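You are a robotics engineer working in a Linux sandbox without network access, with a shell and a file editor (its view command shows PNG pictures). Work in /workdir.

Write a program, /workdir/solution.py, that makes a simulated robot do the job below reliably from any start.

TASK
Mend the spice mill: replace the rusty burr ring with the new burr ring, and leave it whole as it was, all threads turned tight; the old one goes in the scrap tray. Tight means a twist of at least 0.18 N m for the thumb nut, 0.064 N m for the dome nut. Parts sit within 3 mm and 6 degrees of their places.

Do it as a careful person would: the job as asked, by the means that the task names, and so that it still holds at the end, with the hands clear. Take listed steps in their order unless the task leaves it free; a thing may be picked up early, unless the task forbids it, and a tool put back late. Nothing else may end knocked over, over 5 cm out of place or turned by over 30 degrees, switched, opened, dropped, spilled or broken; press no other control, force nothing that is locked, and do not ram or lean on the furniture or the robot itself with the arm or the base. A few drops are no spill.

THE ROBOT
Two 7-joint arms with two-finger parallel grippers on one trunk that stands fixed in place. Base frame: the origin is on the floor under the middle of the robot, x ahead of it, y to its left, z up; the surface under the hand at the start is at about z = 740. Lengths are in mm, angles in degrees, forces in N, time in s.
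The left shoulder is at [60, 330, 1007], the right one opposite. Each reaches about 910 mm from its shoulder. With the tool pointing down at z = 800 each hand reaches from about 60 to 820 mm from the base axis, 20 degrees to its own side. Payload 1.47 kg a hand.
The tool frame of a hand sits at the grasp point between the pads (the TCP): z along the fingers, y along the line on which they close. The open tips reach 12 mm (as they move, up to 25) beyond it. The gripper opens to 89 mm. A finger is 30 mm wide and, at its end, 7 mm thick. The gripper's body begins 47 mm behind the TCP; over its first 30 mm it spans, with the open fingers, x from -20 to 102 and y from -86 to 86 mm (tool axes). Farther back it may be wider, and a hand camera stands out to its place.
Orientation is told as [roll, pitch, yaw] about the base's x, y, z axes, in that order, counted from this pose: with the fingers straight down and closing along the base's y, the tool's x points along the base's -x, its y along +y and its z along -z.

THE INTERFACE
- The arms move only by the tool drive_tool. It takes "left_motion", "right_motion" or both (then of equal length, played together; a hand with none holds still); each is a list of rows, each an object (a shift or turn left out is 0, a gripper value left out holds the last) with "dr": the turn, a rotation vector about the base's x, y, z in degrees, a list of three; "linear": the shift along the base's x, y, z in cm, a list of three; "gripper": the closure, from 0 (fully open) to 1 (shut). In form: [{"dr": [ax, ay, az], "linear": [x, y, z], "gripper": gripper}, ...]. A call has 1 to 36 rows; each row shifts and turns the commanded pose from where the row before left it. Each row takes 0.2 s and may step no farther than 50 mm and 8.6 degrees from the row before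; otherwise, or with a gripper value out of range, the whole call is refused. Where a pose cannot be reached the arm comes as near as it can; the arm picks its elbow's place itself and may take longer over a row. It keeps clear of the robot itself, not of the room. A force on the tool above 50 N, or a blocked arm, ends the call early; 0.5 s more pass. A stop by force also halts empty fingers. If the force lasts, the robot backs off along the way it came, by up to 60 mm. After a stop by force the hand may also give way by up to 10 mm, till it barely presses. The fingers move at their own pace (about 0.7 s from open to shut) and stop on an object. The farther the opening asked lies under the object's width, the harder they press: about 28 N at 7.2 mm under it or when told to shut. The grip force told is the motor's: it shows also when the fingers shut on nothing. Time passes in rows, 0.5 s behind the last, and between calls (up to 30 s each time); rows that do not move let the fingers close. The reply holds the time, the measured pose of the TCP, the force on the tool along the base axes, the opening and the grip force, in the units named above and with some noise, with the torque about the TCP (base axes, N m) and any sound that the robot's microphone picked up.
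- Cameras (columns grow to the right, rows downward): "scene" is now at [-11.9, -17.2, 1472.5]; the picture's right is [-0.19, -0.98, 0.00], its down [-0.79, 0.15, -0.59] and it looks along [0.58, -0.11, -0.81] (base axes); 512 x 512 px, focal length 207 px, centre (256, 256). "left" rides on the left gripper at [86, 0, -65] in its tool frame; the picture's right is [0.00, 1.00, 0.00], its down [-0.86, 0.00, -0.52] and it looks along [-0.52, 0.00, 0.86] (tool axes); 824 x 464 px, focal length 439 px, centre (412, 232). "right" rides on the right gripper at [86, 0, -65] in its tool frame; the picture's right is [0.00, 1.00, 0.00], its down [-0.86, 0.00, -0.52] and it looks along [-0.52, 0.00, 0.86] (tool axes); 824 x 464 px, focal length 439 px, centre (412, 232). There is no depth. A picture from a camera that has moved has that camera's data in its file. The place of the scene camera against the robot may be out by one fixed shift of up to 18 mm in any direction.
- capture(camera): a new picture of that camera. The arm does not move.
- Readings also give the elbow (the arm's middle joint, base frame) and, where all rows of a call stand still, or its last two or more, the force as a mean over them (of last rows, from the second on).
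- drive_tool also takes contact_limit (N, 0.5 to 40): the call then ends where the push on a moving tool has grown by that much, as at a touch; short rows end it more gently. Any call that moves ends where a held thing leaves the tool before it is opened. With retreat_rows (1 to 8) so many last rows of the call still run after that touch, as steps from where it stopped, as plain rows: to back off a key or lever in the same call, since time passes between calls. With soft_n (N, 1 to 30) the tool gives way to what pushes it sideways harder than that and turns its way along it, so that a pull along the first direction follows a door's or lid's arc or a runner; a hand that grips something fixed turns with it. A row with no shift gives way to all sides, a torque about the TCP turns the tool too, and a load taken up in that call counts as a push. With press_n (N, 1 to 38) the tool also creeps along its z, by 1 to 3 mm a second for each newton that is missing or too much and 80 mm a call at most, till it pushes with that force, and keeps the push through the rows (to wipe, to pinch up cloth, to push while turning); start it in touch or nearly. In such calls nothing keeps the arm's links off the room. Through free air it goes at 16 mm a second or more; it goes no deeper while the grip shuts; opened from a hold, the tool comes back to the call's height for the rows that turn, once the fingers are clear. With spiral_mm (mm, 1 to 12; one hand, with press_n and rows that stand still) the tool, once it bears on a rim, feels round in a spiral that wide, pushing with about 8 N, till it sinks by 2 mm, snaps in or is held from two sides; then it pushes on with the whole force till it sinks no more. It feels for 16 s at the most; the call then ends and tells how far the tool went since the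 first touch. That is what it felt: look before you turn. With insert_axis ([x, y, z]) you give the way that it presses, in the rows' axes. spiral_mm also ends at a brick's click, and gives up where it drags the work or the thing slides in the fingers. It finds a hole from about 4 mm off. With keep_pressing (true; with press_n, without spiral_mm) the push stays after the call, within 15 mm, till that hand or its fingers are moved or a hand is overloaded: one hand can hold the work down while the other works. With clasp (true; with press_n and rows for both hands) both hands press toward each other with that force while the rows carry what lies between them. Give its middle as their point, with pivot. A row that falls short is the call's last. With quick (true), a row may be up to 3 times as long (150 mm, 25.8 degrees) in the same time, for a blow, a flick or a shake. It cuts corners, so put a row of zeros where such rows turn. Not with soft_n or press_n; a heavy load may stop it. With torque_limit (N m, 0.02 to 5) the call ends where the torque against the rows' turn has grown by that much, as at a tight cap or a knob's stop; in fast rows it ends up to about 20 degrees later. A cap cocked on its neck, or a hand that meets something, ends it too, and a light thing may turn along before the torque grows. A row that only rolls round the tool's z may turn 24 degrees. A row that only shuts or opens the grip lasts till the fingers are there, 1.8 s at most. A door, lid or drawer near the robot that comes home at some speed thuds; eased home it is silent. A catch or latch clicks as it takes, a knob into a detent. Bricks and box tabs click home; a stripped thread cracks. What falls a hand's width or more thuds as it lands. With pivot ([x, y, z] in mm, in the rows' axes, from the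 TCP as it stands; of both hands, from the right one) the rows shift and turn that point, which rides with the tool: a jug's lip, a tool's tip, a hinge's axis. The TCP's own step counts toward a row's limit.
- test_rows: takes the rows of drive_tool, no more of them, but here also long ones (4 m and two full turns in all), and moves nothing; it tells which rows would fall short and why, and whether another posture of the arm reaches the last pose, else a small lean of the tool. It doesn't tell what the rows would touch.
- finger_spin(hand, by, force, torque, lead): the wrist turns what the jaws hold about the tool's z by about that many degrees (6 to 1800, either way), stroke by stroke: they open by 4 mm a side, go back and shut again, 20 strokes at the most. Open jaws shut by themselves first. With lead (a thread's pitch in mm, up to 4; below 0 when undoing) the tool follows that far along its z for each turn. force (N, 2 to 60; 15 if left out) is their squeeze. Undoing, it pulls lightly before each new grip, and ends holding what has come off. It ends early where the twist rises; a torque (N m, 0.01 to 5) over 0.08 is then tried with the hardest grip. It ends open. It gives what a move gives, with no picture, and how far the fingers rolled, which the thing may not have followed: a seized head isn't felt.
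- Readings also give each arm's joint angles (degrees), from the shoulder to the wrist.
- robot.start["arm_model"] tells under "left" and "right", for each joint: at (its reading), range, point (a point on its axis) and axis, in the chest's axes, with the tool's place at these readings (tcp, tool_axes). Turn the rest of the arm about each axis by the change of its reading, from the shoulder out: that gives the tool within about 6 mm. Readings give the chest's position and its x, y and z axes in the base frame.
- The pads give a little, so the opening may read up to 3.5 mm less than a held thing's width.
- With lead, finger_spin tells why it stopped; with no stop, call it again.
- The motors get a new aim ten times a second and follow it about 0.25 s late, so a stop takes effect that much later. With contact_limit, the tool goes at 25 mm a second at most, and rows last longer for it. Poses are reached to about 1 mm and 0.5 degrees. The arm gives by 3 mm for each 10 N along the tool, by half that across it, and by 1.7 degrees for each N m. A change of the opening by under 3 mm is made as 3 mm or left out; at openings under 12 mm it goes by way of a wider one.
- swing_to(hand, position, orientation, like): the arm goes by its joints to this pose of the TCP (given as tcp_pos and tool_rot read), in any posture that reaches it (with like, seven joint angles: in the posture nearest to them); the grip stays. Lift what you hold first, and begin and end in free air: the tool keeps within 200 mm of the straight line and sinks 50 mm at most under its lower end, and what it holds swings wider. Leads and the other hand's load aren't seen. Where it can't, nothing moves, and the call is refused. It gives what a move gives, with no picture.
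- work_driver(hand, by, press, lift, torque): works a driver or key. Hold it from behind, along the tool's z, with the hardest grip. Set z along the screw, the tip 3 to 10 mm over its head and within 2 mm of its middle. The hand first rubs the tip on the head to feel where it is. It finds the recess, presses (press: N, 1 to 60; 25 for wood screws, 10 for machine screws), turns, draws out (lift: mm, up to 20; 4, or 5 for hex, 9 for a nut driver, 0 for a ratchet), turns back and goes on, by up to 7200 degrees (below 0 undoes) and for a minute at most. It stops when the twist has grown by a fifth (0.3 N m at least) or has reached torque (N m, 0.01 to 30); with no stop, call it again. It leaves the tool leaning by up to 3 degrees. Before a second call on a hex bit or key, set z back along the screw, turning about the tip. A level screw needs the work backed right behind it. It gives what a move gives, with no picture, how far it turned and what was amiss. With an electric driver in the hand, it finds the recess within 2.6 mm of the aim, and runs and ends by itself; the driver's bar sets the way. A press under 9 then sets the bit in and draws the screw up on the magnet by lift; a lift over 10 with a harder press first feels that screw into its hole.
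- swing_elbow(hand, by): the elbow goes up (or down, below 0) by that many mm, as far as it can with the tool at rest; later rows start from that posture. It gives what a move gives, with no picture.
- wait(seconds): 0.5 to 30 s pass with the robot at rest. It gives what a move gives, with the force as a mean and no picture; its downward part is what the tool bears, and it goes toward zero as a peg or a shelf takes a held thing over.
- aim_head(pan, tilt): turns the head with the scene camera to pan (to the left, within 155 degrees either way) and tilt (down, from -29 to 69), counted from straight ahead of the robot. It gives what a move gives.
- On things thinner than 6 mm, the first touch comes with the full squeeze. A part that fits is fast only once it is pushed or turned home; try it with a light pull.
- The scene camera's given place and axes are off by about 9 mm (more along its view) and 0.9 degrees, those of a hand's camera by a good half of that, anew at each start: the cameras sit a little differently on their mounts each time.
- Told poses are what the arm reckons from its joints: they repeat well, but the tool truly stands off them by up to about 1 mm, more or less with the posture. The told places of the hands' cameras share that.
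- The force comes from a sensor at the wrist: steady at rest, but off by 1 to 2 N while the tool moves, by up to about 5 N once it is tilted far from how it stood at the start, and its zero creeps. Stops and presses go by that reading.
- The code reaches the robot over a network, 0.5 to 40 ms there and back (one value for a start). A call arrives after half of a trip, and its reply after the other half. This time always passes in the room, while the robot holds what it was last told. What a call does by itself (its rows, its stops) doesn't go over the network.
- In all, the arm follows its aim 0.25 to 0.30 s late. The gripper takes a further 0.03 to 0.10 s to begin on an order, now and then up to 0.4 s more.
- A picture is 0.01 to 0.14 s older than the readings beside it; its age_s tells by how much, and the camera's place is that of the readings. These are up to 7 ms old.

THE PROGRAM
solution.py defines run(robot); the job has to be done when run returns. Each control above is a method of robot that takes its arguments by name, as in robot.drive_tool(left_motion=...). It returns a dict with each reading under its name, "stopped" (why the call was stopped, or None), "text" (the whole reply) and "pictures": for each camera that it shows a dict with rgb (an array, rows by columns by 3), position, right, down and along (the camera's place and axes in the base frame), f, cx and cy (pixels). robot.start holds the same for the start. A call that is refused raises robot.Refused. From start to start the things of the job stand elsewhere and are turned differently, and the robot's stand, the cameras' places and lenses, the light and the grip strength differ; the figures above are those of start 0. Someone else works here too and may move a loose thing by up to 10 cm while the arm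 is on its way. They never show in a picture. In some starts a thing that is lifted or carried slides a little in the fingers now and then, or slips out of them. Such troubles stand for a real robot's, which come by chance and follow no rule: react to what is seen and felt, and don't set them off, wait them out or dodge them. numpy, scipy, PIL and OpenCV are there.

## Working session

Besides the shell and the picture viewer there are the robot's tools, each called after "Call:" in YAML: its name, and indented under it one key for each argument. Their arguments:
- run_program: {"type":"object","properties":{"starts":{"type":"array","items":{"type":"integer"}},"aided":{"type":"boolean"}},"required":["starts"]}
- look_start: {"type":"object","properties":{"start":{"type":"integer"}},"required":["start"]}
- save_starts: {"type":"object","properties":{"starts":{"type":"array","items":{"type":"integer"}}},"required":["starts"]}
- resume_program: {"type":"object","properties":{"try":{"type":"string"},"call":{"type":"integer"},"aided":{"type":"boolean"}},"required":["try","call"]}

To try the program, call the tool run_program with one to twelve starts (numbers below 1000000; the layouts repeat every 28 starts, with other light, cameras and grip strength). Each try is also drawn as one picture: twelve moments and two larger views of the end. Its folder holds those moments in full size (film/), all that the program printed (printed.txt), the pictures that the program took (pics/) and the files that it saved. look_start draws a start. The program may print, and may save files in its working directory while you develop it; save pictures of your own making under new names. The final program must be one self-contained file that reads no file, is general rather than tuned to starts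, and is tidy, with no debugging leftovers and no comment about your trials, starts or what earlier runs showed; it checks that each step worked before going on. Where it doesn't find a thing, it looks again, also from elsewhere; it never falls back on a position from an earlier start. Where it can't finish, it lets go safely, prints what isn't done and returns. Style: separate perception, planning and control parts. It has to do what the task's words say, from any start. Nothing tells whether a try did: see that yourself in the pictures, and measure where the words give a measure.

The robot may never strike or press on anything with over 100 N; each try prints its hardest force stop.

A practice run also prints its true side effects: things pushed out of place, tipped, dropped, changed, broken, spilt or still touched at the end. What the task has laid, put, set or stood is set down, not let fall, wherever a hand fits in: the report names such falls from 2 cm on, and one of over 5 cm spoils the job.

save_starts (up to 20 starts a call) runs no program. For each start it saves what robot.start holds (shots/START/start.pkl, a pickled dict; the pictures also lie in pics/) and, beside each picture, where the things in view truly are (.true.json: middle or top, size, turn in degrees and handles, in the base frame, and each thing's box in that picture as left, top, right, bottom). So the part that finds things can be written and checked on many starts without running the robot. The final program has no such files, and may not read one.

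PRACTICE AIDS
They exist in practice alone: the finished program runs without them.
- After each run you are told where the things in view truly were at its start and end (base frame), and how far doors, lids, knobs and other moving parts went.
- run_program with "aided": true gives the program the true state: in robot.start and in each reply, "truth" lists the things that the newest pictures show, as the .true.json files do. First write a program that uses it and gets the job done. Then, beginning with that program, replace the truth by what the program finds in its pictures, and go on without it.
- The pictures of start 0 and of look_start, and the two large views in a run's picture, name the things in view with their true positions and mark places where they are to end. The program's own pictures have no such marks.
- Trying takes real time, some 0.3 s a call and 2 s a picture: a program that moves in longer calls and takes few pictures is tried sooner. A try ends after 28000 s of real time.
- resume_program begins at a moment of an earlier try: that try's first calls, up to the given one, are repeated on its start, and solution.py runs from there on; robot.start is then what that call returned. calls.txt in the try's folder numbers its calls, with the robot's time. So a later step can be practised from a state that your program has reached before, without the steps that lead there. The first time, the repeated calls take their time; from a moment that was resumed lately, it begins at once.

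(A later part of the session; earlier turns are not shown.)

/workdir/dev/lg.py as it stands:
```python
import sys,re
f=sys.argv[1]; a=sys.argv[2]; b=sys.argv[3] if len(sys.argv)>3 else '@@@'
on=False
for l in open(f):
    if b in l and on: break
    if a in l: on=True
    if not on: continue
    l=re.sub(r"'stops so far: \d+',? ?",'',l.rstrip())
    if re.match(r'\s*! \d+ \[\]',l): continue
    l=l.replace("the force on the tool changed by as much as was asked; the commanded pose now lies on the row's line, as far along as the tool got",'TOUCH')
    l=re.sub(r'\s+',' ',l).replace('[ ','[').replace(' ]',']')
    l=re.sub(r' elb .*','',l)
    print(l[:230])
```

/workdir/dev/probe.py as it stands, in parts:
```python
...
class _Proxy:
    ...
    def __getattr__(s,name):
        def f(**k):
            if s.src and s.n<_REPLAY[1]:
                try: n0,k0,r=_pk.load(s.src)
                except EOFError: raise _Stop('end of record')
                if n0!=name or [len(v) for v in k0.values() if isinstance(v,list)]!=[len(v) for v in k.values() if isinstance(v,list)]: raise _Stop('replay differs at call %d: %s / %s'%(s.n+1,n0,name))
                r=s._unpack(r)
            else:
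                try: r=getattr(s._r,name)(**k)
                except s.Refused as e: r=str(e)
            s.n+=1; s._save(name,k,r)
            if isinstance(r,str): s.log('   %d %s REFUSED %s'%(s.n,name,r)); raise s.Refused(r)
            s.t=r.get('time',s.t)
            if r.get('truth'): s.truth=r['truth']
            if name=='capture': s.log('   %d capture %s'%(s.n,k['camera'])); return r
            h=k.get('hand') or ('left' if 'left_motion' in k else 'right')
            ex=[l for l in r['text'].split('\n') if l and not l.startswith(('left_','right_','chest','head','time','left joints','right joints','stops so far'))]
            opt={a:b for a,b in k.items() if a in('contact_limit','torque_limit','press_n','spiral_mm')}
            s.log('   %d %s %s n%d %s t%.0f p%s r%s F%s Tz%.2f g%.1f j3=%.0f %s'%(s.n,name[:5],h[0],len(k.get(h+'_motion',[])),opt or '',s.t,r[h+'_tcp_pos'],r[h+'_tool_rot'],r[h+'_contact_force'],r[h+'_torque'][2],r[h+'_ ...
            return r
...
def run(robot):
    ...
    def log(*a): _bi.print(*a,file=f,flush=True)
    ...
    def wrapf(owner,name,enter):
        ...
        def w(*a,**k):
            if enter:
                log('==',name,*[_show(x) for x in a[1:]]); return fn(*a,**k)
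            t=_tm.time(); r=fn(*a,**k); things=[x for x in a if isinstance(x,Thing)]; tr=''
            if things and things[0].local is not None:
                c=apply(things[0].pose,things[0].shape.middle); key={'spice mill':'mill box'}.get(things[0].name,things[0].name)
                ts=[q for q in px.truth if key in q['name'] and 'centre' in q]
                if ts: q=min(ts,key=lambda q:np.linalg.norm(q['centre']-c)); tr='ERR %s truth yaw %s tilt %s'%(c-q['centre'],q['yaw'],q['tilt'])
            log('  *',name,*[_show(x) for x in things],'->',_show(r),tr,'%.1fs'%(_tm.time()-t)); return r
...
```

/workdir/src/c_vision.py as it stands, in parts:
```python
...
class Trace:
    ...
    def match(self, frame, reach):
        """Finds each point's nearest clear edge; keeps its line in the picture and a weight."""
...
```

```bash
cd /workdir/runs/019_start13 && cat > /workdir/dev/l.py <<'EOF'
import sys,re
# l.py log [first last] [-s]: compact log; -s only steps and fits
a=[x for x in sys.argv[1:] if x!='-s']; short='-s' in sys.argv
f=a[0] if a[0].endswith('.txt') else '/workdir/runs/%s/log.txt'%a[0]
lo=int(a[1]) if len(a)>1 else 0; hi=int(a[2]) if len(a)>2 else 10**9; n=0
for l in open(f):
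    m=re.match(r'   (\d+) ',l)
    if m: n=int(m[1])
    if not lo<=n<=hi or (short and m): continue
    l=re.sub(r'stops so far: \d+','',l.rstrip())
    l=re.sub(r"(stopped: )?the force on the tool changed by as much.*",'TOUCH',l); l=re.sub(r"(stopped: )?the torque grew by the amount.*",'TORQUE',l)
    l=l.replace("'contact_limit'",'cl').replace("'torque_limit'",'tl').replace('truth yaw','ty')
    l=re.sub(r'\s+',' ',l).replace('[ ','[').replace(' ]',']').replace(', ',' ').replace('. ',' ').replace('.]',']').replace('.0 ',' ').replace('.0]',']')
    print((str(n) if short else '')+l[:200])
EOF
python /workdir/dev/l.py log.txt -s
```

```text
0== survey
5== find_mill left
13 * search -> seen([557.1 23.3 822] yaw 0.7 tilt 0 sup 0.58/340) 3.4s
13== calibrate left
31 * calibrate -> seen([555.3 20 821.9] yaw 0.1 tilt 0 sup 0.74/1339) 0.6s
31 * calibrate -> seen([555.3 19.9 821.8] yaw -269.9 tilt 0 sup 0.62/1331) 0.6s
31 * find_crank -> True 1.3s
31== look_round left  .
37 * search -> seen([385.9 -81.6 739.9] yaw 0.1 tilt 0 sup 0.65/1952) 13.3s
37 * find scrap tray -> True ERR [-0.1 -0.6 -0.6] ty 180 tilt 0 13.3s
37 * search -> seen([746.7 -48.6 739.9] yaw 47.3 tilt 0 sup 0.69/927) 11.2s
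37 * find new burr ring -> True ERR [0.7 -0.6 -0.1] ty 47 tilt 0 11.2s
37== take_off dome nut
37== free dome nut
37== send_home right
37== send_home left
40== hold_crank right
49== close_on_mill left dome nut .
53== check_mill left
54 * fit_among -> seen([555.2 20 821.9] yaw 0.1 tilt 0 sup 0.77/202) 0.1s
105== park left dome nut
105 * grip_on_table new burr ring -> choice(0.7 left [-5.5 3.2 42.9] yaw -210 tilt 40) ERR [0.7 -0.6 -0.1] ty 47 tilt 0 0.2s
105 * grip_on_table new burr ring -> choice(0.7 left [-5.5 3.2 42.9] yaw -210 tilt 40) ERR [0.7 -0.6 -0.1] ty 47 tilt 0 0.2s
105 * parking hopper -> choice(1.4 left [363.3 76 820.9] yaw -105 tilt 0) ERR [0.2 -0 -0.1] ty -180 tilt 0 0.4s
105 * parking hopper -> choice(1.4 left [363.3 76 820.9] yaw -105 tilt 0) ERR [0.2 -0 -0.1] ty -180 tilt 0 0.4s
105 * parking dome nut -> choice(1.1 left [683.4 67.4 766.5] yaw -152 tilt 0) ERR [-1.1 -0.2 0.4] ty -66 tilt 0 0.7s
109 * fit_among -> seen([683.8 67.8 785.8] yaw -59.8 tilt 0.2 sup 0.70/97) 0.1s
109 * refit_held dome nut ->  ERR [0.2 1 0.4] ty -126 tilt 0 0.1s
109== set_down left [683.4 67.4 766.5] yaw -152 tilt 0
114== take_off crank
114== free crank
114== close_on_mill left crank .
119== check_mill left
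120 * fit_among -> seen([555 20 822] yaw 0.1 tilt 0 sup 0.72/171) 0.1s
123== back_off_crank right
125== send_home right
129== park left crank
129 * grip_on_table new burr ring -> choice(0.1 left [-5.5 3.2 42.9] yaw -210 tilt 40) ERR [0.7 -0.6 -0.1] ty 47 tilt 0 0.1s
129 * grip_on_table new burr ring -> choice(0.1 left [-5.5 3.2 42.9] yaw -210 tilt 40) ERR [0.7 -0.6 -0.1] ty 47 tilt 0 0.1s
129 * parking hopper -> choice(1.3 left [363.3 76 820.9] yaw -180 tilt 0) ERR [0 -0 0] ty -180 tilt 0 0.0s
129 * parking hopper -> choice(1.3 left [363.3 76 820.9] yaw -180 tilt 0) ERR [0 -0 0] ty -180 tilt 0 0.0s
129 * parking crank -> choice(1.1 left [670.2 140.5 766.3] yaw -180 tilt 3) ERR [0.3 -0.8 -0.1] ty 180 tilt 3 0.3s
133 * fit_among -> seen([699.8 140.5 784] yaw 0.4 tilt 0.6 sup 0.72/285) 0.1s
133 * refit_held crank ->  ERR [0.2 0.1 0.6] ty 180 tilt 1 0.1s
133== set_down left [670.2 140.5 766.3] yaw -180 tilt 3
138== take_off thumb nut
138== free thumb nut
138== send_home right
138== close_on_mill left thumb nut .
142== check_mill left
143 * fit_among -> seen([555 19.7 821.8] yaw 0.1 tilt 0 sup 0.59/217) 0.1s
273== park left thumb nut
273 * grip_on_table new burr ring -> choice(0.1 left [-5.5 3.2 42.9] yaw -210 tilt 40) ERR [0.7 -0.6 -0.1] ty 47 tilt 0 0.1s
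273 * grip_on_table new burr ring -> choice(0.1 left [-5.5 3.2 42.9] yaw -210 tilt 40) ERR [0.7 -0.6 -0.1] ty 47 tilt 0 0.1s
273 * parking hopper -> choice(1.4 left [363.3 76 820.9] yaw -105 tilt 0) ERR [-0 -0.3 -0.2] ty -180 tilt 0 0.0s
273 * parking hopper -> choice(1.4 left [363.3 76 820.9] yaw -105 tilt 0) ERR [-0 -0.3 -0.2] ty -180 tilt 0 0.0s
273 * parking thumb nut -> choice(1.2 left [555.3 -100.7 768.3] yaw 85 tilt 0) ERR [-0.5 -0.5 0.2] ty 24 tilt 0 0.8s
278 * fit_among -> seen([555.3 -99.1 783.9] yaw -179.8 tilt 0 sup 0.86/151) 0.1s
278 * refit_held thumb nut ->  ERR [0.2 0.3 -0.2] ty -156 tilt 0 0.1s
278== set_down left [555.3 -100.7 768.3] yaw 85 tilt 0
283== take_off thumb nut
283== free thumb nut
283== send_home right
283== close_on_mill left thumb nut .
286== check_mill left
287 * fit_among -> seen([555.5 20.2 821.4] yaw 0.2 tilt 0 sup 0.62/227) 0.1s
422== park left thumb nut
422 * grip_on_table new burr ring -> choice(0.7 left [-5.5 3.2 42.9] yaw -210 tilt 40) ERR [0.7 -0.6 -0.1] ty 47 tilt 0 0.2s
422 * grip_on_table new burr ring -> choice(0.7 left [-5.5 3.2 42.9] yaw -210 tilt 40) ERR [0.7 -0.6 -0.1] ty 47 tilt 0 0.1s
422 * parking hopper -> choice(1.4 left [363.3 76 820.9] yaw 75 tilt 0) ERR [0.5 0.2 -0.6] ty -180 tilt 0 0.0s
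422 * parking hopper -> choice(1.4 left [363.3 76 820.9] yaw 75 tilt 0) ERR [0.5 0.2 -0.6] ty -180 tilt 0 0.0s
422 * parking thumb nut -> choice(1.3 left [451 148.2 768.6] yaw 85 tilt 0) ERR [0.5 0.5 -0.8] ty 33 tilt 0 0.8s
427 * fit_among -> seen([451 149.9 784.5] yaw -0 tilt 0.5 sup 0.88/158) 0.1s
427 * refit_held thumb nut ->  ERR [-0 1.8 -1.5] ty 33 tilt 0 0.1s
427== set_down left [451.4 147.1 769.4] yaw 85 tilt 1
432== take_off hopper
432== free hopper
432 * grip_on_table new burr ring -> choice(0.7 left [-5.5 3.2 42.9] yaw -210 tilt 40) ERR [0.7 -0.6 -0.1] ty 47 tilt 0 0.1s
432 * parking hopper -> choice(1.4 left [355.3 52 820.9] yaw -270 tilt 0) ERR [0.5 0.2 -0.6] ty -180 tilt 0 0.0s
432== send_home right
432== close_on_mill left hopper .
434== check_mill left
435 * fit_among -> seen([555.2 20.2 821.8] yaw 0.1 tilt 0 sup 0.73/262) 0.1s
439PRINT Trying to take off the hopper: the hopper slipped out of the fingers.
439== take_off hopper
439== pick_up hopper .
439== send_home right
439== search_for left hopper .
439== look_round left  .
446 * search -> seen([754.4 255.7 739.9] yaw -0.1 tilt 0 sup 0.36/359) 3.3s
446 * find hopper -> False ERR [0.3 0.9 33.6] ty 180 tilt 0 3.3s
446== look_round left  .
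451 * search -> seen([760.5 254.6 739.9] yaw 0.2 tilt 0 sup 0.35/433) 6.5s
451 * find hopper -> False ERR [0.3 0.9 33.6] ty 180 tilt 0 6.5s
451== look_round left  .
458PRINT Trying to take off the hopper: the left hand did not get where it was sent.
458== take_off hopper
458== pick_up hopper .
458== send_home right
458== search_for left hopper .
458== look_round left  .
465 * search -> seen([753.8 256.7 739.9] yaw -0 tilt 0 sup 0.36/349) 3.5s
465 * find hopper -> False ERR [0.3 0.9 33.6] ty 180 tilt 0 3.5s
465== look_round left  .
470 * search -> seen([642.1 251.4 739.9] yaw -269.9 tilt 0 sup 0.38/711) 6.7s
470 * find hopper -> False ERR [0.3 0.9 33.6] ty 180 tilt 0 6.7s
470== look_round left  .
477PRINT Trying to take off the hopper: the left hand did not get where it was sent.
477== take_off hopper
477== pick_up hopper .
477== send_home right
477== search_for left hopper .
477== look_round left  .
482 * search -> seen([754.5 256.3 739.9] yaw -0 tilt 0 sup 0.37/348) 3.0s
482 * find hopper -> False ERR [0.3 0.9 33.6] ty 180 tilt 0 3.0s
482== look_round left  .
488 * search -> seen([642.8 251.4 739.9] yaw 89.8 tilt 0 sup 0.38/713) 6.8s
488 * find hopper -> False ERR [0.3 0.9 33.6] ty 180 tilt 0 6.8s
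488== look_round left  .
495PRINT Trying to take off the hopper: the left hand did not get where it was sent.
495== take_off hopper
495== pick_up hopper .
495== send_home right
495== search_for left hopper .
495== look_round left  .
501 * search -> seen([753.8 254.8 739.9] yaw -0 tilt 0 sup 0.38/365) 3.2s
501 * find hopper -> False ERR [0.3 0.9 33.6] ty 180 tilt 0 3.2s
501== look_round left  .
507 * search -> seen([642.4 251.3 739.9] yaw 89.9 tilt 0 sup 0.38/715) 6.3s
507 * find hopper -> False ERR [0.3 0.9 33.6] ty 180 tilt 0 6.3s
507== look_round left  .
514PRINT Trying to take off the hopper: the left hand did not get where it was sent.
514== let_go
515== clear_hands
515== send_home left
518== send_home right
518PRINT Not done: take off the hopper; take off the rusty burr ring; put on the new burr ring; put on the hopper; put on the thumb nut; put on the thumb nut; put on the crank; put on the dome nut; clear
518PRINT t=833
```

View /workdir/runs/019_start13/film.png

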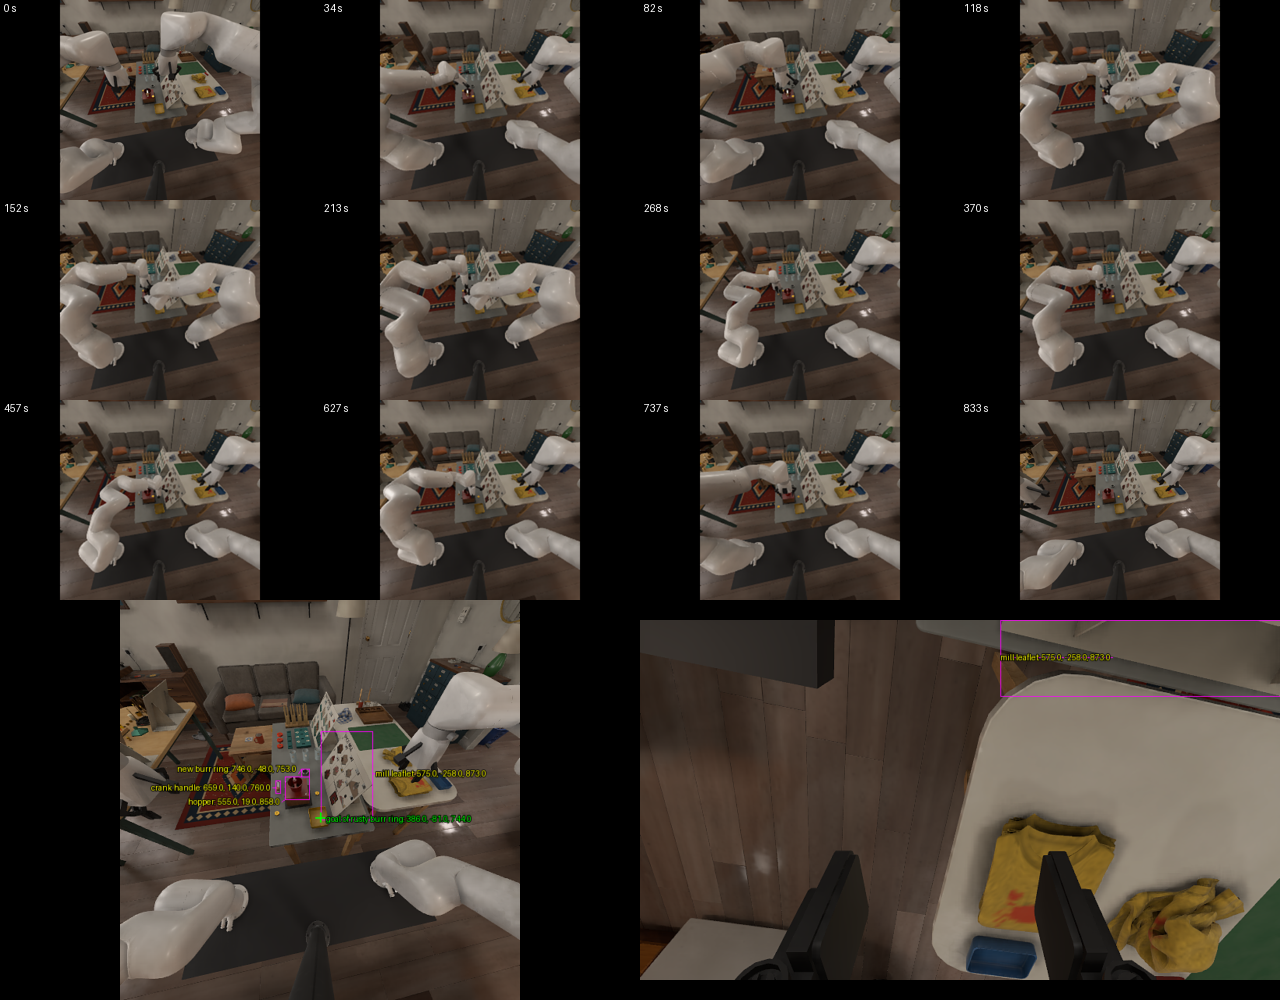

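```bash
cd /workdir/runs/019_start13 && python /workdir/dev/l.py log.txt 433 458 | grep -v '^ \*'; python /workdir/dev/l.py log.txt 0 66 | grep -v '^ \*' | cut -c1-170
```

```text
 433 drive l n5 t665 p[451.3 146.7 947.6] r[0.3 0.4 85.4] F[-0.7 0.1 0.3] Tz0.00 g34.8 j3=18
 434 drive l n14 t668 p[555.3 19.9 947.1] r[-0.1 0 -179.6] F[-0.7 0.2 0.3] Tz0.01 g34.8 j3=15
== check_mill left
 435 capture left
 436 drive l n2 t670 p[555.1 19.7 937.6] r[-0.1 0 -179.7] F[-0.9 0.3 0.8] Tz0.00 g34.8 j3=15
 437 drive l n12 {cl: 5} t673 p[555.2 19.4 903.1] r[-0.1 0 -179.7] F[-0.5 -0.1 0.4] Tz0.01 g34.8 j3=14
 438 drive l n1 t674 p[555.2 19.5 903.2] r[-0.1 0 -179.7] F[-0.9 0.1 1.2] Tz0.07 g22 j3=14
 439 drive l n35 {cl: 20} t676 p[555.3 19.2 937] r[-0.1 0 -179.7] F[-0.9 0.4 0.4] Tz0.00 g12.8 j3=15 stopped in row 12 (left hand): the held thing left the tool; the commanded pose is now the measured
PRINT Trying to take off the hopper: the hopper slipped out of the fingers.
== take_off hopper
== pick_up hopper .
== send_home right
== search_for left hopper .
== look_round left  .
 440 drive l n3 t677 p[555.1 18.9 990.2] r[-0.1 0 -179.7] F[-0.5 0.2 0.5] Tz0.00 g12.8 j3=15
 441 drive l n1 t679 p[555 18.8 990.3] r[-0.1 0 -179.7] F[-0.7 0 0.2] Tz0.00 g88.4 j3=15
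 442 drive l n16 t682 p[555.1 18.9 989.7] r[0.1 -0.1 68] F[-0.2 0.3 0.3] Tz0.00 g88.4 j3=30
 443 swing l n0 t684 p[555.1 19.7 990] r[0.1 0 68.1] F[-0.5 0.5 0.1] Tz0.00 g88.4 j3=14
 444 capture left
 445 drive l n17 t688 p[555.2 20.1 989.9] r[-0.1 -0.1 -172] F[-0.8 0.1 0.3] Tz0.00 g88.4 j3=-1
 446 capture left
== look_round left  .
 447 drive l n19 t695 p[405.5 20.1 990] r[0.1 0.2 57.8] F[-1 0 0.6] Tz0.00 g88.4 j3=13
 448 capture left
 449 drive l n18 t699 p[405.9 20.2 989.9] r[0.1 0 178] F[-0.4 -0.1 0.5] Tz0.00 g88.4 j3=15
 450 drive l n2 {cl: 10} t700 p[405.9 20.1 989.9] r[0.1 0 178] F[-0.5 -0.1 0.3] Tz0.00 g88.4 j3=15
 451 capture left
== look_round left  .
 452 drive l n15 t710 p[704.3 21.4 990.6] r[-8.6 1.3 74.1] F[-1.1 -0.3 0.7] Tz0.02 g88.4 j3=17
 453 drive l n2 {cl: 10} t711 p[703.3 20.9 989.3] r[-8.5 1.3 74.1] F[-0.8 -0.3 0] Tz0.01 g88.4 j3=17
 454 capture left
 455 drive l n18 t713 p[701.3 20.9 988] r[-5.5 2.6 99.5] F[-0.6 -0.1 0] Tz0.01 g88.4 j3=12 left hand out of reach approached as far as the arm can: row 4 (row 4: the arm is stretched; short by 1 mm an
 456 drive l n14 t714 p[700.4 22.2 988.5] r[-5 2.8 103.5] F[-0.7 0.1 0.2] Tz0.00 g88.4 j3=9 left hand out of reach approached as far as the arm can: row 1 (row 1: the arm is stretched; short by 2 mm a
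 457 drive l n14 t714 p[699.4 22.1 987.1] r[-4.9 2.8 106.6] F[-0.7 -0.5 -0.2] Tz0.00 g88.4 j3=8 left hand out of reach approached as far as the arm can: row 1 (row 1: the arm is stretched; short by 2 
 458 drive l n13 t715 p[697.3 22.8 986.8] r[-3.6 3.5 117.9] F[-0.8 -0.2 -0.3] Tz0.01 g88.4 j3=4 left hand out of reach approached as far as the arm can: row 2 (row 2: the arm is stretched; short by 2 
PRINT Trying to take off the hopper: the left hand did not get where it was sent.
== take_off hopper
== pick_up hopper .
== send_home right
== search_for left hopper .
== look_round left  .
== survey
 1 swing r n0 t2 p[329.1 -420.2 1140.3] r[0.1 0 -78.7] F[0.1 -0.1 0.1] Tz0.00 g88.8 j3=-3
 2 drive r n3 t3 p[330 -420.2 1099.9] r[0.1 -0.1 -78.6] F[-0.1 0 0.2] Tz0.00 g88.8 j3=-4
 3 drive l n2 t4 p[363.7 145.8 1140.4] r[0 0 0.1] F[-0.6 0 0.1] Tz0.01 g88.8 j3=-6
 4 swing l n0 t6 p[329.5 420.7 1139.8] r[0.1 0.1 78.5] F[-0.4 -0.1 -0.1] Tz0.00 g88.8 j3=-3
 5 drive l n3 t7 p[329.8 420.1 1099.7] r[0 0.1 78.5] F[-0.2 0 0] Tz0.01 g88.8 j3=-4
== find_mill left
 6 drive l n14 t11 p[470.4 70 1119.6] r[0.1 0.1 17.7] F[-0.4 0.1 0.3] Tz0.00 g88.8 j3=22
 7 swing l n0 t12 p[470.5 70.2 1119.6] r[0.1 0.1 17.7] F[-0.5 0.1 0.2] Tz0.00 g88.8 j3=22
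 8 swing l n0 t13 p[470.2 70 1120.4] r[0.1 0.1 17.7] F[-0.3 0.2 0.3] Tz0.00 g88.8 j3=22
 9 swing l n0 t14 p[470.2 70 1120.2] r[0.1 0.1 17.7] F[-0.4 0 0.3] Tz0.00 g88.8 j3=22
 10 swing l n0 t15 p[470.2 70 1120] r[0.1 0.1 17.7] F[-0.4 -0.1 0.1] Tz0.00 g88.8 j3=22
 11 swing l n0 t16 p[470.2 70 1120] r[0.1 0.1 17.7] F[-0.2 0 0.3] Tz0.00 g88.8 j3=22
 12 swing l n0 t17 p[470.2 70 1120] r[0.1 0.1 17.7] F[-0.3 -0.2 0.2] Tz-0.01 g88.8 j3=22
 13 capture left
== calibrate left
 14 drive l n4 t22 p[556.6 22.9 1120.3] r[0.1 0.1 13.6] F[-0.3 0 -0.1] Tz0.00 g88.8 j3=22
 15 swing l n0 t24 p[557.2 23.9 1120.1] r[0 0.1 13.2] F[-0.3 0.1 0.1] Tz0.00 g88.8 j3=4
 16 drive l n4 t25 p[557 23.7 1041.9] r[0.1 0.1 13.1] F[-0.1 0 0.4] Tz0.00 g88.8 j3=5
 17 drive l n13 {cl: 10} t28 p[557 22.9 981.5] r[0.1 0.1 13.1] F[-0.6 0 0.3] Tz0.01 g88.8 j3=5
 18 capture left
 19 drive l n13 t31 p[557.5 23.4 981.6] r[0.1 0 103.2] F[-0.6 -0.4 0.7] Tz0.00 g88.8 j3=-5
 20 drive l n2 {cl: 10} t32 p[557.6 23.5 981.8] r[0.1 0 103.3] F[-0.6 -0.5 0.7] Tz-0.01 g88.8 j3=-5
 21 capture left
 22 drive l n6 t34 p[556.8 24 981.9] r[0 30.2 118.2] F[-0.6 -1.2 0.8] Tz0.08 g88.8 j3=-2
 23 drive l n2 {cl: 10} t35 p[557.1 23.8 981.8] r[-0.1 30.1 118.2] F[-0.8 -1.2 0.5] Tz0.10 g88.8 j3=-2
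 24 capture left
 25 drive l n12 t38 p[557.4 23 982.5] r[-0.3 0 -166.4] F[-0.6 -0.2 0.5] Tz0.01 g88.8 j3=-14
 26 drive l n2 {cl: 10} t39 p[557.2 23 982.2] r[-0.3 0 -166.5] F[-0.7 -0.2 0.5] Tz0.01 g88.8 j3=-14
 27 capture left
 28 drive l n11 t42 p[557.4 23.4 982.2] r[-0.2 -0.1 -91.6] F[-0.7 0 0.1] Tz0.00 g88.8 j3=-23
 29 swing l n0 t43 p[557.2 23.1 982.7] r[-0.2 0 -91.7] F[-0.5 -0.5 0.1] Tz0.01 g88.8 j3=-3
 30 drive l n2 {cl: 10} t44 p[557.2 23.3 982.3] r[-0.2 -0.1 -91.7] F[-0.7 -0.4 0.1] Tz0.00 g88.8 j3=-4
 31 capture left
== look_round left  .
 32 drive l n2 t47 p[557 23.3 990.1] r[-0.2 -0.1 -91.7] F[-1.1 0 0.1] Tz0.00 g88.8 j3=-4
 33 drive l n8 t50 p[385.2 19.7 989.6] r[0 0 -143.5] F[-1 0 0.4] Tz0.00 g88.8 j3=5
 34 capture left
 35 drive l n23 t55 p[385.7 19.7 990.2] r[-0.1 0 56.5] F[-0.9 -0.3 0.5] Tz0.00 g88.8 j3=2
 36 drive l n2 {cl: 10} t56 p[385.7 19.8 990.2] r[-0.1 0 56.5] F[-0.8 -0.4 0.3] Tz0.00 g88.8 j3=2
 37 capture left
== take_off dome nut
== free dome nut
== send_home right
== send_home left
 38 drive l n5 t82 p[385.2 19.4 1100.2] r[-0.1 0 56.5] F[-0.4 -0.3 -0.1] Tz0.01 g88.8 j3=2
 39 drive l n13 t86 p[330.5 419.4 1099.8] r[-0.1 0.2 78.3] F[-0.5 -0.4 0.3] Tz0.01 g88.8 j3=-26
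 40 swing l n0 t87 p[330.2 419.8 1099.6] r[0 0.1 78.3] F[-0.7 0 0.6] Tz0.00 g88.8 j3=-17
== hold_crank right
 41 drive r n1 t88 p[329.8 -420.1 1100.1] r[0.1 -0.1 -78.6] F[-0.1 -0.2 0.1] Tz0.00 g50 j3=-4
 42 drive r n17 t92 p[406.4 -3.8 1099.4] r[-0.4 -59.9 20.5] F[0.5 -0.4 -0.1] Tz0.06 g50 j3=35
 43 swing r n0 t93 p[406.4 -4.2 1099.5] r[-0.4 -60 20.4] F[0.7 -0.5 0.1] Tz0.08 g50 j3=31
 44 swing r n0 t94 p[406.2 -4.2 1099.3] r[-0.4 -60 20.4] F[0.8 -0.4 -0.2] Tz0.08 g50 j3=25
 45 swing r n0 t95 p[406 -4 1099.5] r[-0.4 -60 20.5] F[0.7 -0.4 0] Tz0.08 g50 j3=18
 46 drive r n4 t96 p[406.7 -5.2 1018.5] r[-0.3 -59.9 20.3] F[0.4 -1 -0.2] Tz0.13 g50 j3=32
 47 drive r n13 {cl: 10} t99 p[406.4 -4.8 958.2] r[-0.4 -59.9 20.5] F[0.4 -0.2 -0.1] Tz0.04 g50 j3=35
 48 drive r n17 {cl: 5} t103 p[464.6 16.2 923] r[-0.3 -59.9 20.4] F[0.3 -0.4 -0.1] Tz0.05 g50 j3=34
 49 drive r n1 t105 p[464.5 16.2 923.1] r[-0.3 -59.9 20.3] F[0.4 -0.3 -0.2] Tz0.05 g23.6 j3=34
== close_on_mill left dome nut .
 50 drive l n1 t106 p[330.2 420.1 1099.7] r[-0.1 0.2 78.3] F[-0.9 -0.1 0.5] Tz0.01 g34 j3=-17
 51 drive l n15 t110 p[555 19.7 1100.2] r[0.1 0 28.1] F[-0.7 0.1 0.5] Tz0.01 g34 j3=3
 52 drive l n3 t111 p[555.5 19.6 1032.8] r[0.1 0.1 28.2] F[-0.8 -0.4 0.2] Tz0.00 g34 j3=4
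 53 drive l n13 {cl: 10} t114 p[555.6 19.6 973.1] r[0.1 0.1 28.2] F[-0.6 -0.4 0.4] Tz0.01 g34 j3=4
== check_mill left
 54 capture left
 55 drive l n2 t115 p[554.9 19.8 962.7] r[0.1 0.1 28.2] F[-0.3 -0.4 0.3] Tz0.01 g34 j3=4
 56 drive l n12 {cl: 5} t118 p[555.4 19.6 927.9] r[0.1 0.1 28.2] F[-0.8 0 0.5] Tz0.01 g34 j3=4
 57 drive l n1 t119 p[555.3 19.7 928] r[0.1 0.1 27.7] F[-0.9 0 0.2] Tz0.01 g23.2 j3=4
 58 drive l n12 t122 p[555.1 19.6 928.7] r[0.2 0.1 -91.9] F[-0.6 -0.3 0.2] Tz-0.01 g22.8 j3=-33
 59 drive l n1 t123 p[555.1 19.6 928.7] r[0.2 0.1 -91.9] F[-0.4 -0.5 0.1] Tz0.00 g34 j3=-33
 60 drive l n12 t126 p[555.4 19.3 928.2] r[0 -0.3 28.1] F[-0.2 -0.2 0.5] Tz0.01 g34 j3=3
 61 drive l n1 t128 p[555.4 19.4 928.2] r[0 -0.3 28.1] F[-0.5 -0.1 0.4] Tz0.01 g23.2 j3=3
 62 drive l n12 t131 p[555.2 19.6 928.9] r[-0.1 -0.2 -91.9] F[-1.2 -0.7 2.4] Tz0.01 g23.2 j3=-33
 63 drive l n1 t132 p[555.1 19.7 927.5] r[-0.1 -0.2 -92] F[-1 0 0.2] Tz0.01 g34 j3=-33
 64 drive l n12 t134 p[555.4 19.5 928.1] r[0 -0.1 27.9] F[-0.7 0 0.1] Tz0.00 g34 j3=5
 65 drive l n1 t135 p[555.8 20.4 930.2] r[-0.1 -0.1 28] F[-0.4 -0.3 0] Tz0.01 g34 j3=5
 66 drive l n1 t137 p[555.5 19.5 930.5] r[0 -0.1 28] F[-0.4 0.1 0.3] Tz0.00 g24 j3=5
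```

```bash
cd /workdir/runs && ls -d 01[5-7]* | tr '\n' ' '; echo; for d in 016_start* 017*; do echo -n "$d: "; grep -c "thud" $d/log.txt 2>/dev/null; done; grep -n -i -B6 -A3 "thud" 016_start*/log.txt | sed 's/  */ /g' | cut -c1-220 | head -40
```

```text
015_start12 016_start10 016_start12 016_start13 016_start23 016_start24 016_start38 016_start41 016_start51 017_start0 017_start24 
016_start10: 0
016_start12: 2
016_start13: 0
016_start23: 1
016_start24: 0
016_start38: 0
016_start41: 0
016_start51: 1
017_start0: 0
017_start24: 0
016_start12/log.txt-94- thumb nut [710.0, 245.0, 747.0] yaw 23.0 tilt 0 [740.0, 754.0]
016_start12/log.txt-95- thumb nut [552.0, 67.0, 848.0] yaw -62.0 tilt 0 [841.0, 855.0]
016_start12/log.txt-96-112 move left t 383.4 [552.9 67.6 885.1] [-0.3 -0.1 4.8] F [ 0. -0.2 -0.4] T [0.04 0. 0. ] gap 24.1 21.5 elb 1257.1 j67 [ 56.4 -155.5]
016_start12/log.txt-97- ! 116 ['left hand out of reach, approached as far as the arm can: row 2 (row 2: the arm is stretched; short by 8.0 mm and 8.0 degrees)']
016_start12/log.txt-98-116 move left t 393.2 [743. 240.2 974.9] [ 0.3 -0.1 -97.8] F [ 0. -0.1 -0.5] T [0.01 0.01 0.01] gap 24.1 22.3 elb 1100.8 j67 [100.9 81.9]
016_start12/log.txt-99-117 move left t 396.2 [742.9 240.8 960.8] [ 0.2 -0.1 -97.8] F [ 0.1 0. -0.2] T [0. 0.01 0. ] gap 24.1 22.0 elb 1123.2 j67 [94. 78.7]
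016_start12/log.txt:100: ! 118 ['heard: thud']
016_start12/log.txt-101-118 grip left t 397.1 [742.9 240.8 960.9] [ 0.2 -0.1 -97.8] F [0. 0. 0.1] T [0. 0. 0.] gap 36.4 0.1 elb 1123.2 j67 [93.9 78.7]
016_start12/log.txt:102: ! 119 ['left hand out of reach, approached as far as the arm can: row 1 (row 1: the arm is stretched; short by 6.0 mm and 0.0 degrees)', 'heard: thud, thud']
016_start12/log.txt-103-119 move left t 397.9 [742.6 240.5 978.8] [ 0.5 0. -97.9] F [-0.1 -0.5 0. ] T [ 0.09 -0.02 0. ] gap 36.4 0.1 elb 1101.0 j67 [100.5 82.7]
016_start12/log.txt-104-== hopper off
016_start12/log.txt-105-120 move left t 401.1 [604.2 119.7 948.3] [ 0.3 -0.1 179.9] F [0. 0.3 0. ] T [-0.04 -0.01 0. ] gap 40.2 0.0 elb 1247.1 j67 [69.5 9.1]
--
016_start23/log.txt-115- burr spindle [605.0, 120.0, 861.0] yaw -20.0 tilt 1 [810.0, 913.0]
016_start23/log.txt-116- thumb nut [553.0, 68.0, 848.0] yaw -56.0 tilt 0 [841.0, 855.0]
016_start23/log.txt-117-121 move left t 391.5 [551.3 68.4 884.7] [-0.1 0. 5. ] F [-0.3 -0.1 -0.2] T [ 0.05 -0.04 0. ] gap 24.7 25.0 elb 1242.1 j67 [ 60. -164.9]
016_start23/log.txt-118- ! 125 ['left hand out of reach, approached as far as the arm can: row 1 (row 1: the arm is stretched; short by 5.0 mm and 4.0 degrees)']
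016_start23/log.txt-119-125 move left t 401.0 [741.1 238.1 974.9] [ 0.2 -0.4 -101.6] F [ 0. -0.1 -0.3] T [0.04 0.01 0. ] gap 24.7 24.7 elb 1105.0 j67 [104. 75.5]
016_start23/log.txt-120-126 move left t 403.9 [741.1 238.6 959.9] [ 0. -0.4 -101.6] F [-0.2 0. -0.4] T [ 0.03 -0.01 0. ] gap 24.7 25.0 elb 1111.1 j67 [100.3 71.2]
016_start23/log.txt:121: ! 127 ['heard: thud']
016_start23/log.txt-122-127 grip left t 404.8 [741.1 238.6 960. ] [ 0. -0.4 -101.6] F [-0.2 -0.2 0.2] T [ 0.06 -0.02 0. ] gap 35.9 0.0 elb 1111.1 j67 [100.3 71.2]
016_start23/log.txt-123- ! 128 ['left hand out of reach, approached as far as the arm can: row 1 (row 1: the arm is stretched; short by 5.0 mm and 0.0 degrees)']
016_start23/log.txt-124-128 move left t 405.5 [740. 237.7 979.2] [ 0.2 -0.3 -101.6] F [-0.8 0. -0.1] T [-0.01 -0.09 -0.01] gap 35.9 0.0 elb 1107.0 j67 [104.2 75.5]
--
016_start51/log.txt-94- thumb nut [710.0, 245.0, 747.0] yaw 22.0 tilt 0 [740.0, 754.0]
016_start51/log.txt-95- thumb nut [553.0, 69.0, 848.0] yaw -55.0 tilt 0 [841.0, 855.0]
016_start51/log.txt-96-112 move left t 385.9 [552.9 68.9 884.3] [0.1 0. 4.8] F [ 0.3 -0.2 -0.2] T [0.03 0.05 0. ] gap 25.2 27.5 elb 1257.0 j67 [ 56.5 -154.9]
016_start51/log.txt-97- ! 116 ['left hand out of reach, approached as far as the arm can: row 2 (row 2: the arm is stretched; short by 9.0 mm and 8.0 degrees)']
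016_start51/log.txt-98-116 move left t 395.4 [742.2 241.2 973.6] [ 0.1 0.2 -98.1] F [ 0.3 -0.2 -0.4] T [0.03 0.04 0. ] gap 25.2 26.7 elb 1102.8 j67 [100.6 81.2]
016_start51/log.txt-99-117 move left t 398.4 [742.4 241. 960.1] [ 0.1 0.2 -98.2] F [ 0.1 -0.3 0. ] T [0.04 0.02 0.01] gap 25.2 27.6 elb 1124.0 j67 [93.5 78.6]
016_start51/log.txt:100: ! 118 ['heard: thud']
016_start51/log.txt-101-118 grip left t 399.3 [742.4 241. 960.1] [ 0.1 0.2 -98.2] F [ 0.1 -0.4 0.5] T [0.05 0.01 0.01] gap 36.0 0.1 elb 1124.0 j67 [93.5 78.6]
016_start51/log.txt-102- ! 119 ['left hand out of reach, approached as far as the arm can: row 1 (row 1: the arm is stretched; short by 17.0 mm and 0.0 degrees)']
016_start51/log.txt-103-119 move left t 400.4 [741.5 241.4 978.2] [ 0.2 0.2 -98.2] F [ 0. -0.4 0.3] T [0.05 0.01 0.01] gap 36.0 0.2 elb 1109.1 j67 [99.2 81.6]
```

```bash
cd /workdir/runs && grep -n "left the tool" 016_start*/log.txt 017*/log.txt 01[0-5]*/log.txt 2>/dev/null | cut -c1-90 | awk -F: '{print $1}' | uniq -c; for s in 10 13 38 41 24; do echo "-- $s"; grep -n "tilt 1[0-9][0-9]" 016_start$s/log.txt | head -2| sed 's/  */ /g' | cut -c1-160; done
```

```text
      1 016_start10/log.txt
      2 016_start23/log.txt
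      1 016_start24/log.txt
      2 016_start38/log.txt
-- 10
138: thumb nut [620.0, 221.0, 833.0] yaw -102.0 tilt 180 [826.0, 840.0]
150: thumb nut [620.0, 221.0, 833.0] yaw -102.0 tilt 180 [826.0, 840.0]
-- 13
-- 38
-- 41
-- 24
```

```bash
cd /workdir/runs && python ../dev/lg.py 016_start10/log.txt "== thumb" "== hopper off" | grep -n -B7 -A6 "left the tool" | cut -c1-220; for s in 23 24 38; do echo "-- $s"; grep -A1 "left the tool" 016_start$s/log.txt | sed 's/  */ /g' | cut -c1-170; done
```

```text
11-80 grip left t 251.8 [657. 222. 860.8] [0.1 0. -174.7] F [0.2 0.3 -0.1] T [-0.06 0.04 0.] gap 34.8 0.0
12-82 grip left t 259.9 [657. 222.4 861.3] [0.2 0.2 -174.8] F [0.2 0.1 -0.2] T [-0.04 0.04 0.] gap 25.6 27.7
13-83 move left t 261.7 [656.8 222.4 870.6] [0.2 0.2 -174.8] F [0.1 0.3 -0.7] T [-0.06 0.03 0.] gap 25.6 26.8
14-turns 6.444444444444445
15- thumb nut [657.0, 222.0, 848.0] yaw -74.0 tilt 0 [841.0, 855.0]
16- thumb nut [553.0, 118.0, 833.0] yaw -180.0 tilt 0 [826.0, 840.0]
17-84 move left t 263.2 [657. 222.1 885.4] [0.2 0.2 -174.8] F [0.2 0.3 -0.7] T [-0.06 0.05 -0.01] gap 25.6 27.8
18: ! 87 ['stopped in row 5 (left hand): the held thing left the tool; the commanded pose is now the measured one']
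19-87 move left t 265.8 [658.8 224.4 974.7] [0.3 -0.1 -172.4] F [0.2 0.4 0.] T [-0.07 0.05 -0.01] gap 17.2 0.1
20-88 move left t 268.8 [659. 224.7 960.3] [0.3 0. -172.4] F [0.3 0.3 -0.1] T [-0.07 0.06 0.] gap 17.2 0.1
21-89 grip left t 269.8 [659. 224.6 960.3] [0.3 0. -172.4] F [0.2 0.4 -0.1] T [-0.07 0.05 0.] gap 36.0 0.0
22-90 move left t 270.9 [658.6 224.3 1029.9] [0.3 0. -172.4] F [-0.1 0.4 0.] T [-0.09 0. 0.] gap 36.0 0.1
23-== thumb off 1
24-91 move left t 277.0 [552.5 119.3 884.7] [0.2 0. 5.1] F [0.2 0.5 -0.4] T [-0.1 0.05 -0.01] gap 36.0 0.1
-- 23
 ! 41 ['stopped in row 11 (left hand): the held thing left the tool; the commanded pose is now the measured one']
42 grip left t 115.8 [604.4 119.2 936.5] [ -0.3 -0.1 -148.4] F [-0.9 -0.3 -0.1] T [-0.01 -0.04 0. ] gap 22.9 19.5 elb 1176.1 j67 [83.4 23.2]
--
 ! 46 ['left hand out of reach, approached as far as the arm can: row 9 (row 9: joint 7 at its end (1 is at the shoulder); short by 0.0 mm and 6.0 degrees)', 'stopped in 
47 grip left t 123.0 [605.8 120.5 943.7] [-0.5 -0.1 -3.2] F [-0.4 0.1 -0.2] T [ 0. -0.06 0. ] gap 15.6 0.0 elb 1132.1 j67 [ 94.5 162.9]
-- 24
 ! 68 ['stopped in row 4 (left hand): the held thing left the tool; the commanded pose is now the measured one']
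77 grip left t 239.0 [607. 172.3 860.2] [ -0.2 0. -129.1] F [-0.3 -0.3 0.3] T [ 0.01 -0.06 0.01] gap 25.0 27.1 elb 1239.1 j67 [56.1 53.7]
-- 38
 ! 48 ['stopped in row 6 (left hand): the held thing left the tool; the commanded pose is now the measured one']
48 move left t 125.3 [605.4 169.7 944.3] [ 0.2 0.1 28.5] F [-0.3 0.6 -0.4] T [-0.09 -0.05 -0.01] gap 14.8 0.0 elb 1254.0 j67 [ 67.9 -147.2]
--
 ! 52 ['stopped in row 1 (left hand): the held thing left the tool; the commanded pose is now the measured one']
52 grip left t 135.9 [607.1 170.5 942.5] [ 0.2 -0.1 28.7] F [-0.8 0.6 2.8] T [-0.05 0. -0.01] gap 16.1 0.1 elb 1254.0 j67 [ 67.3 -147. ]
```

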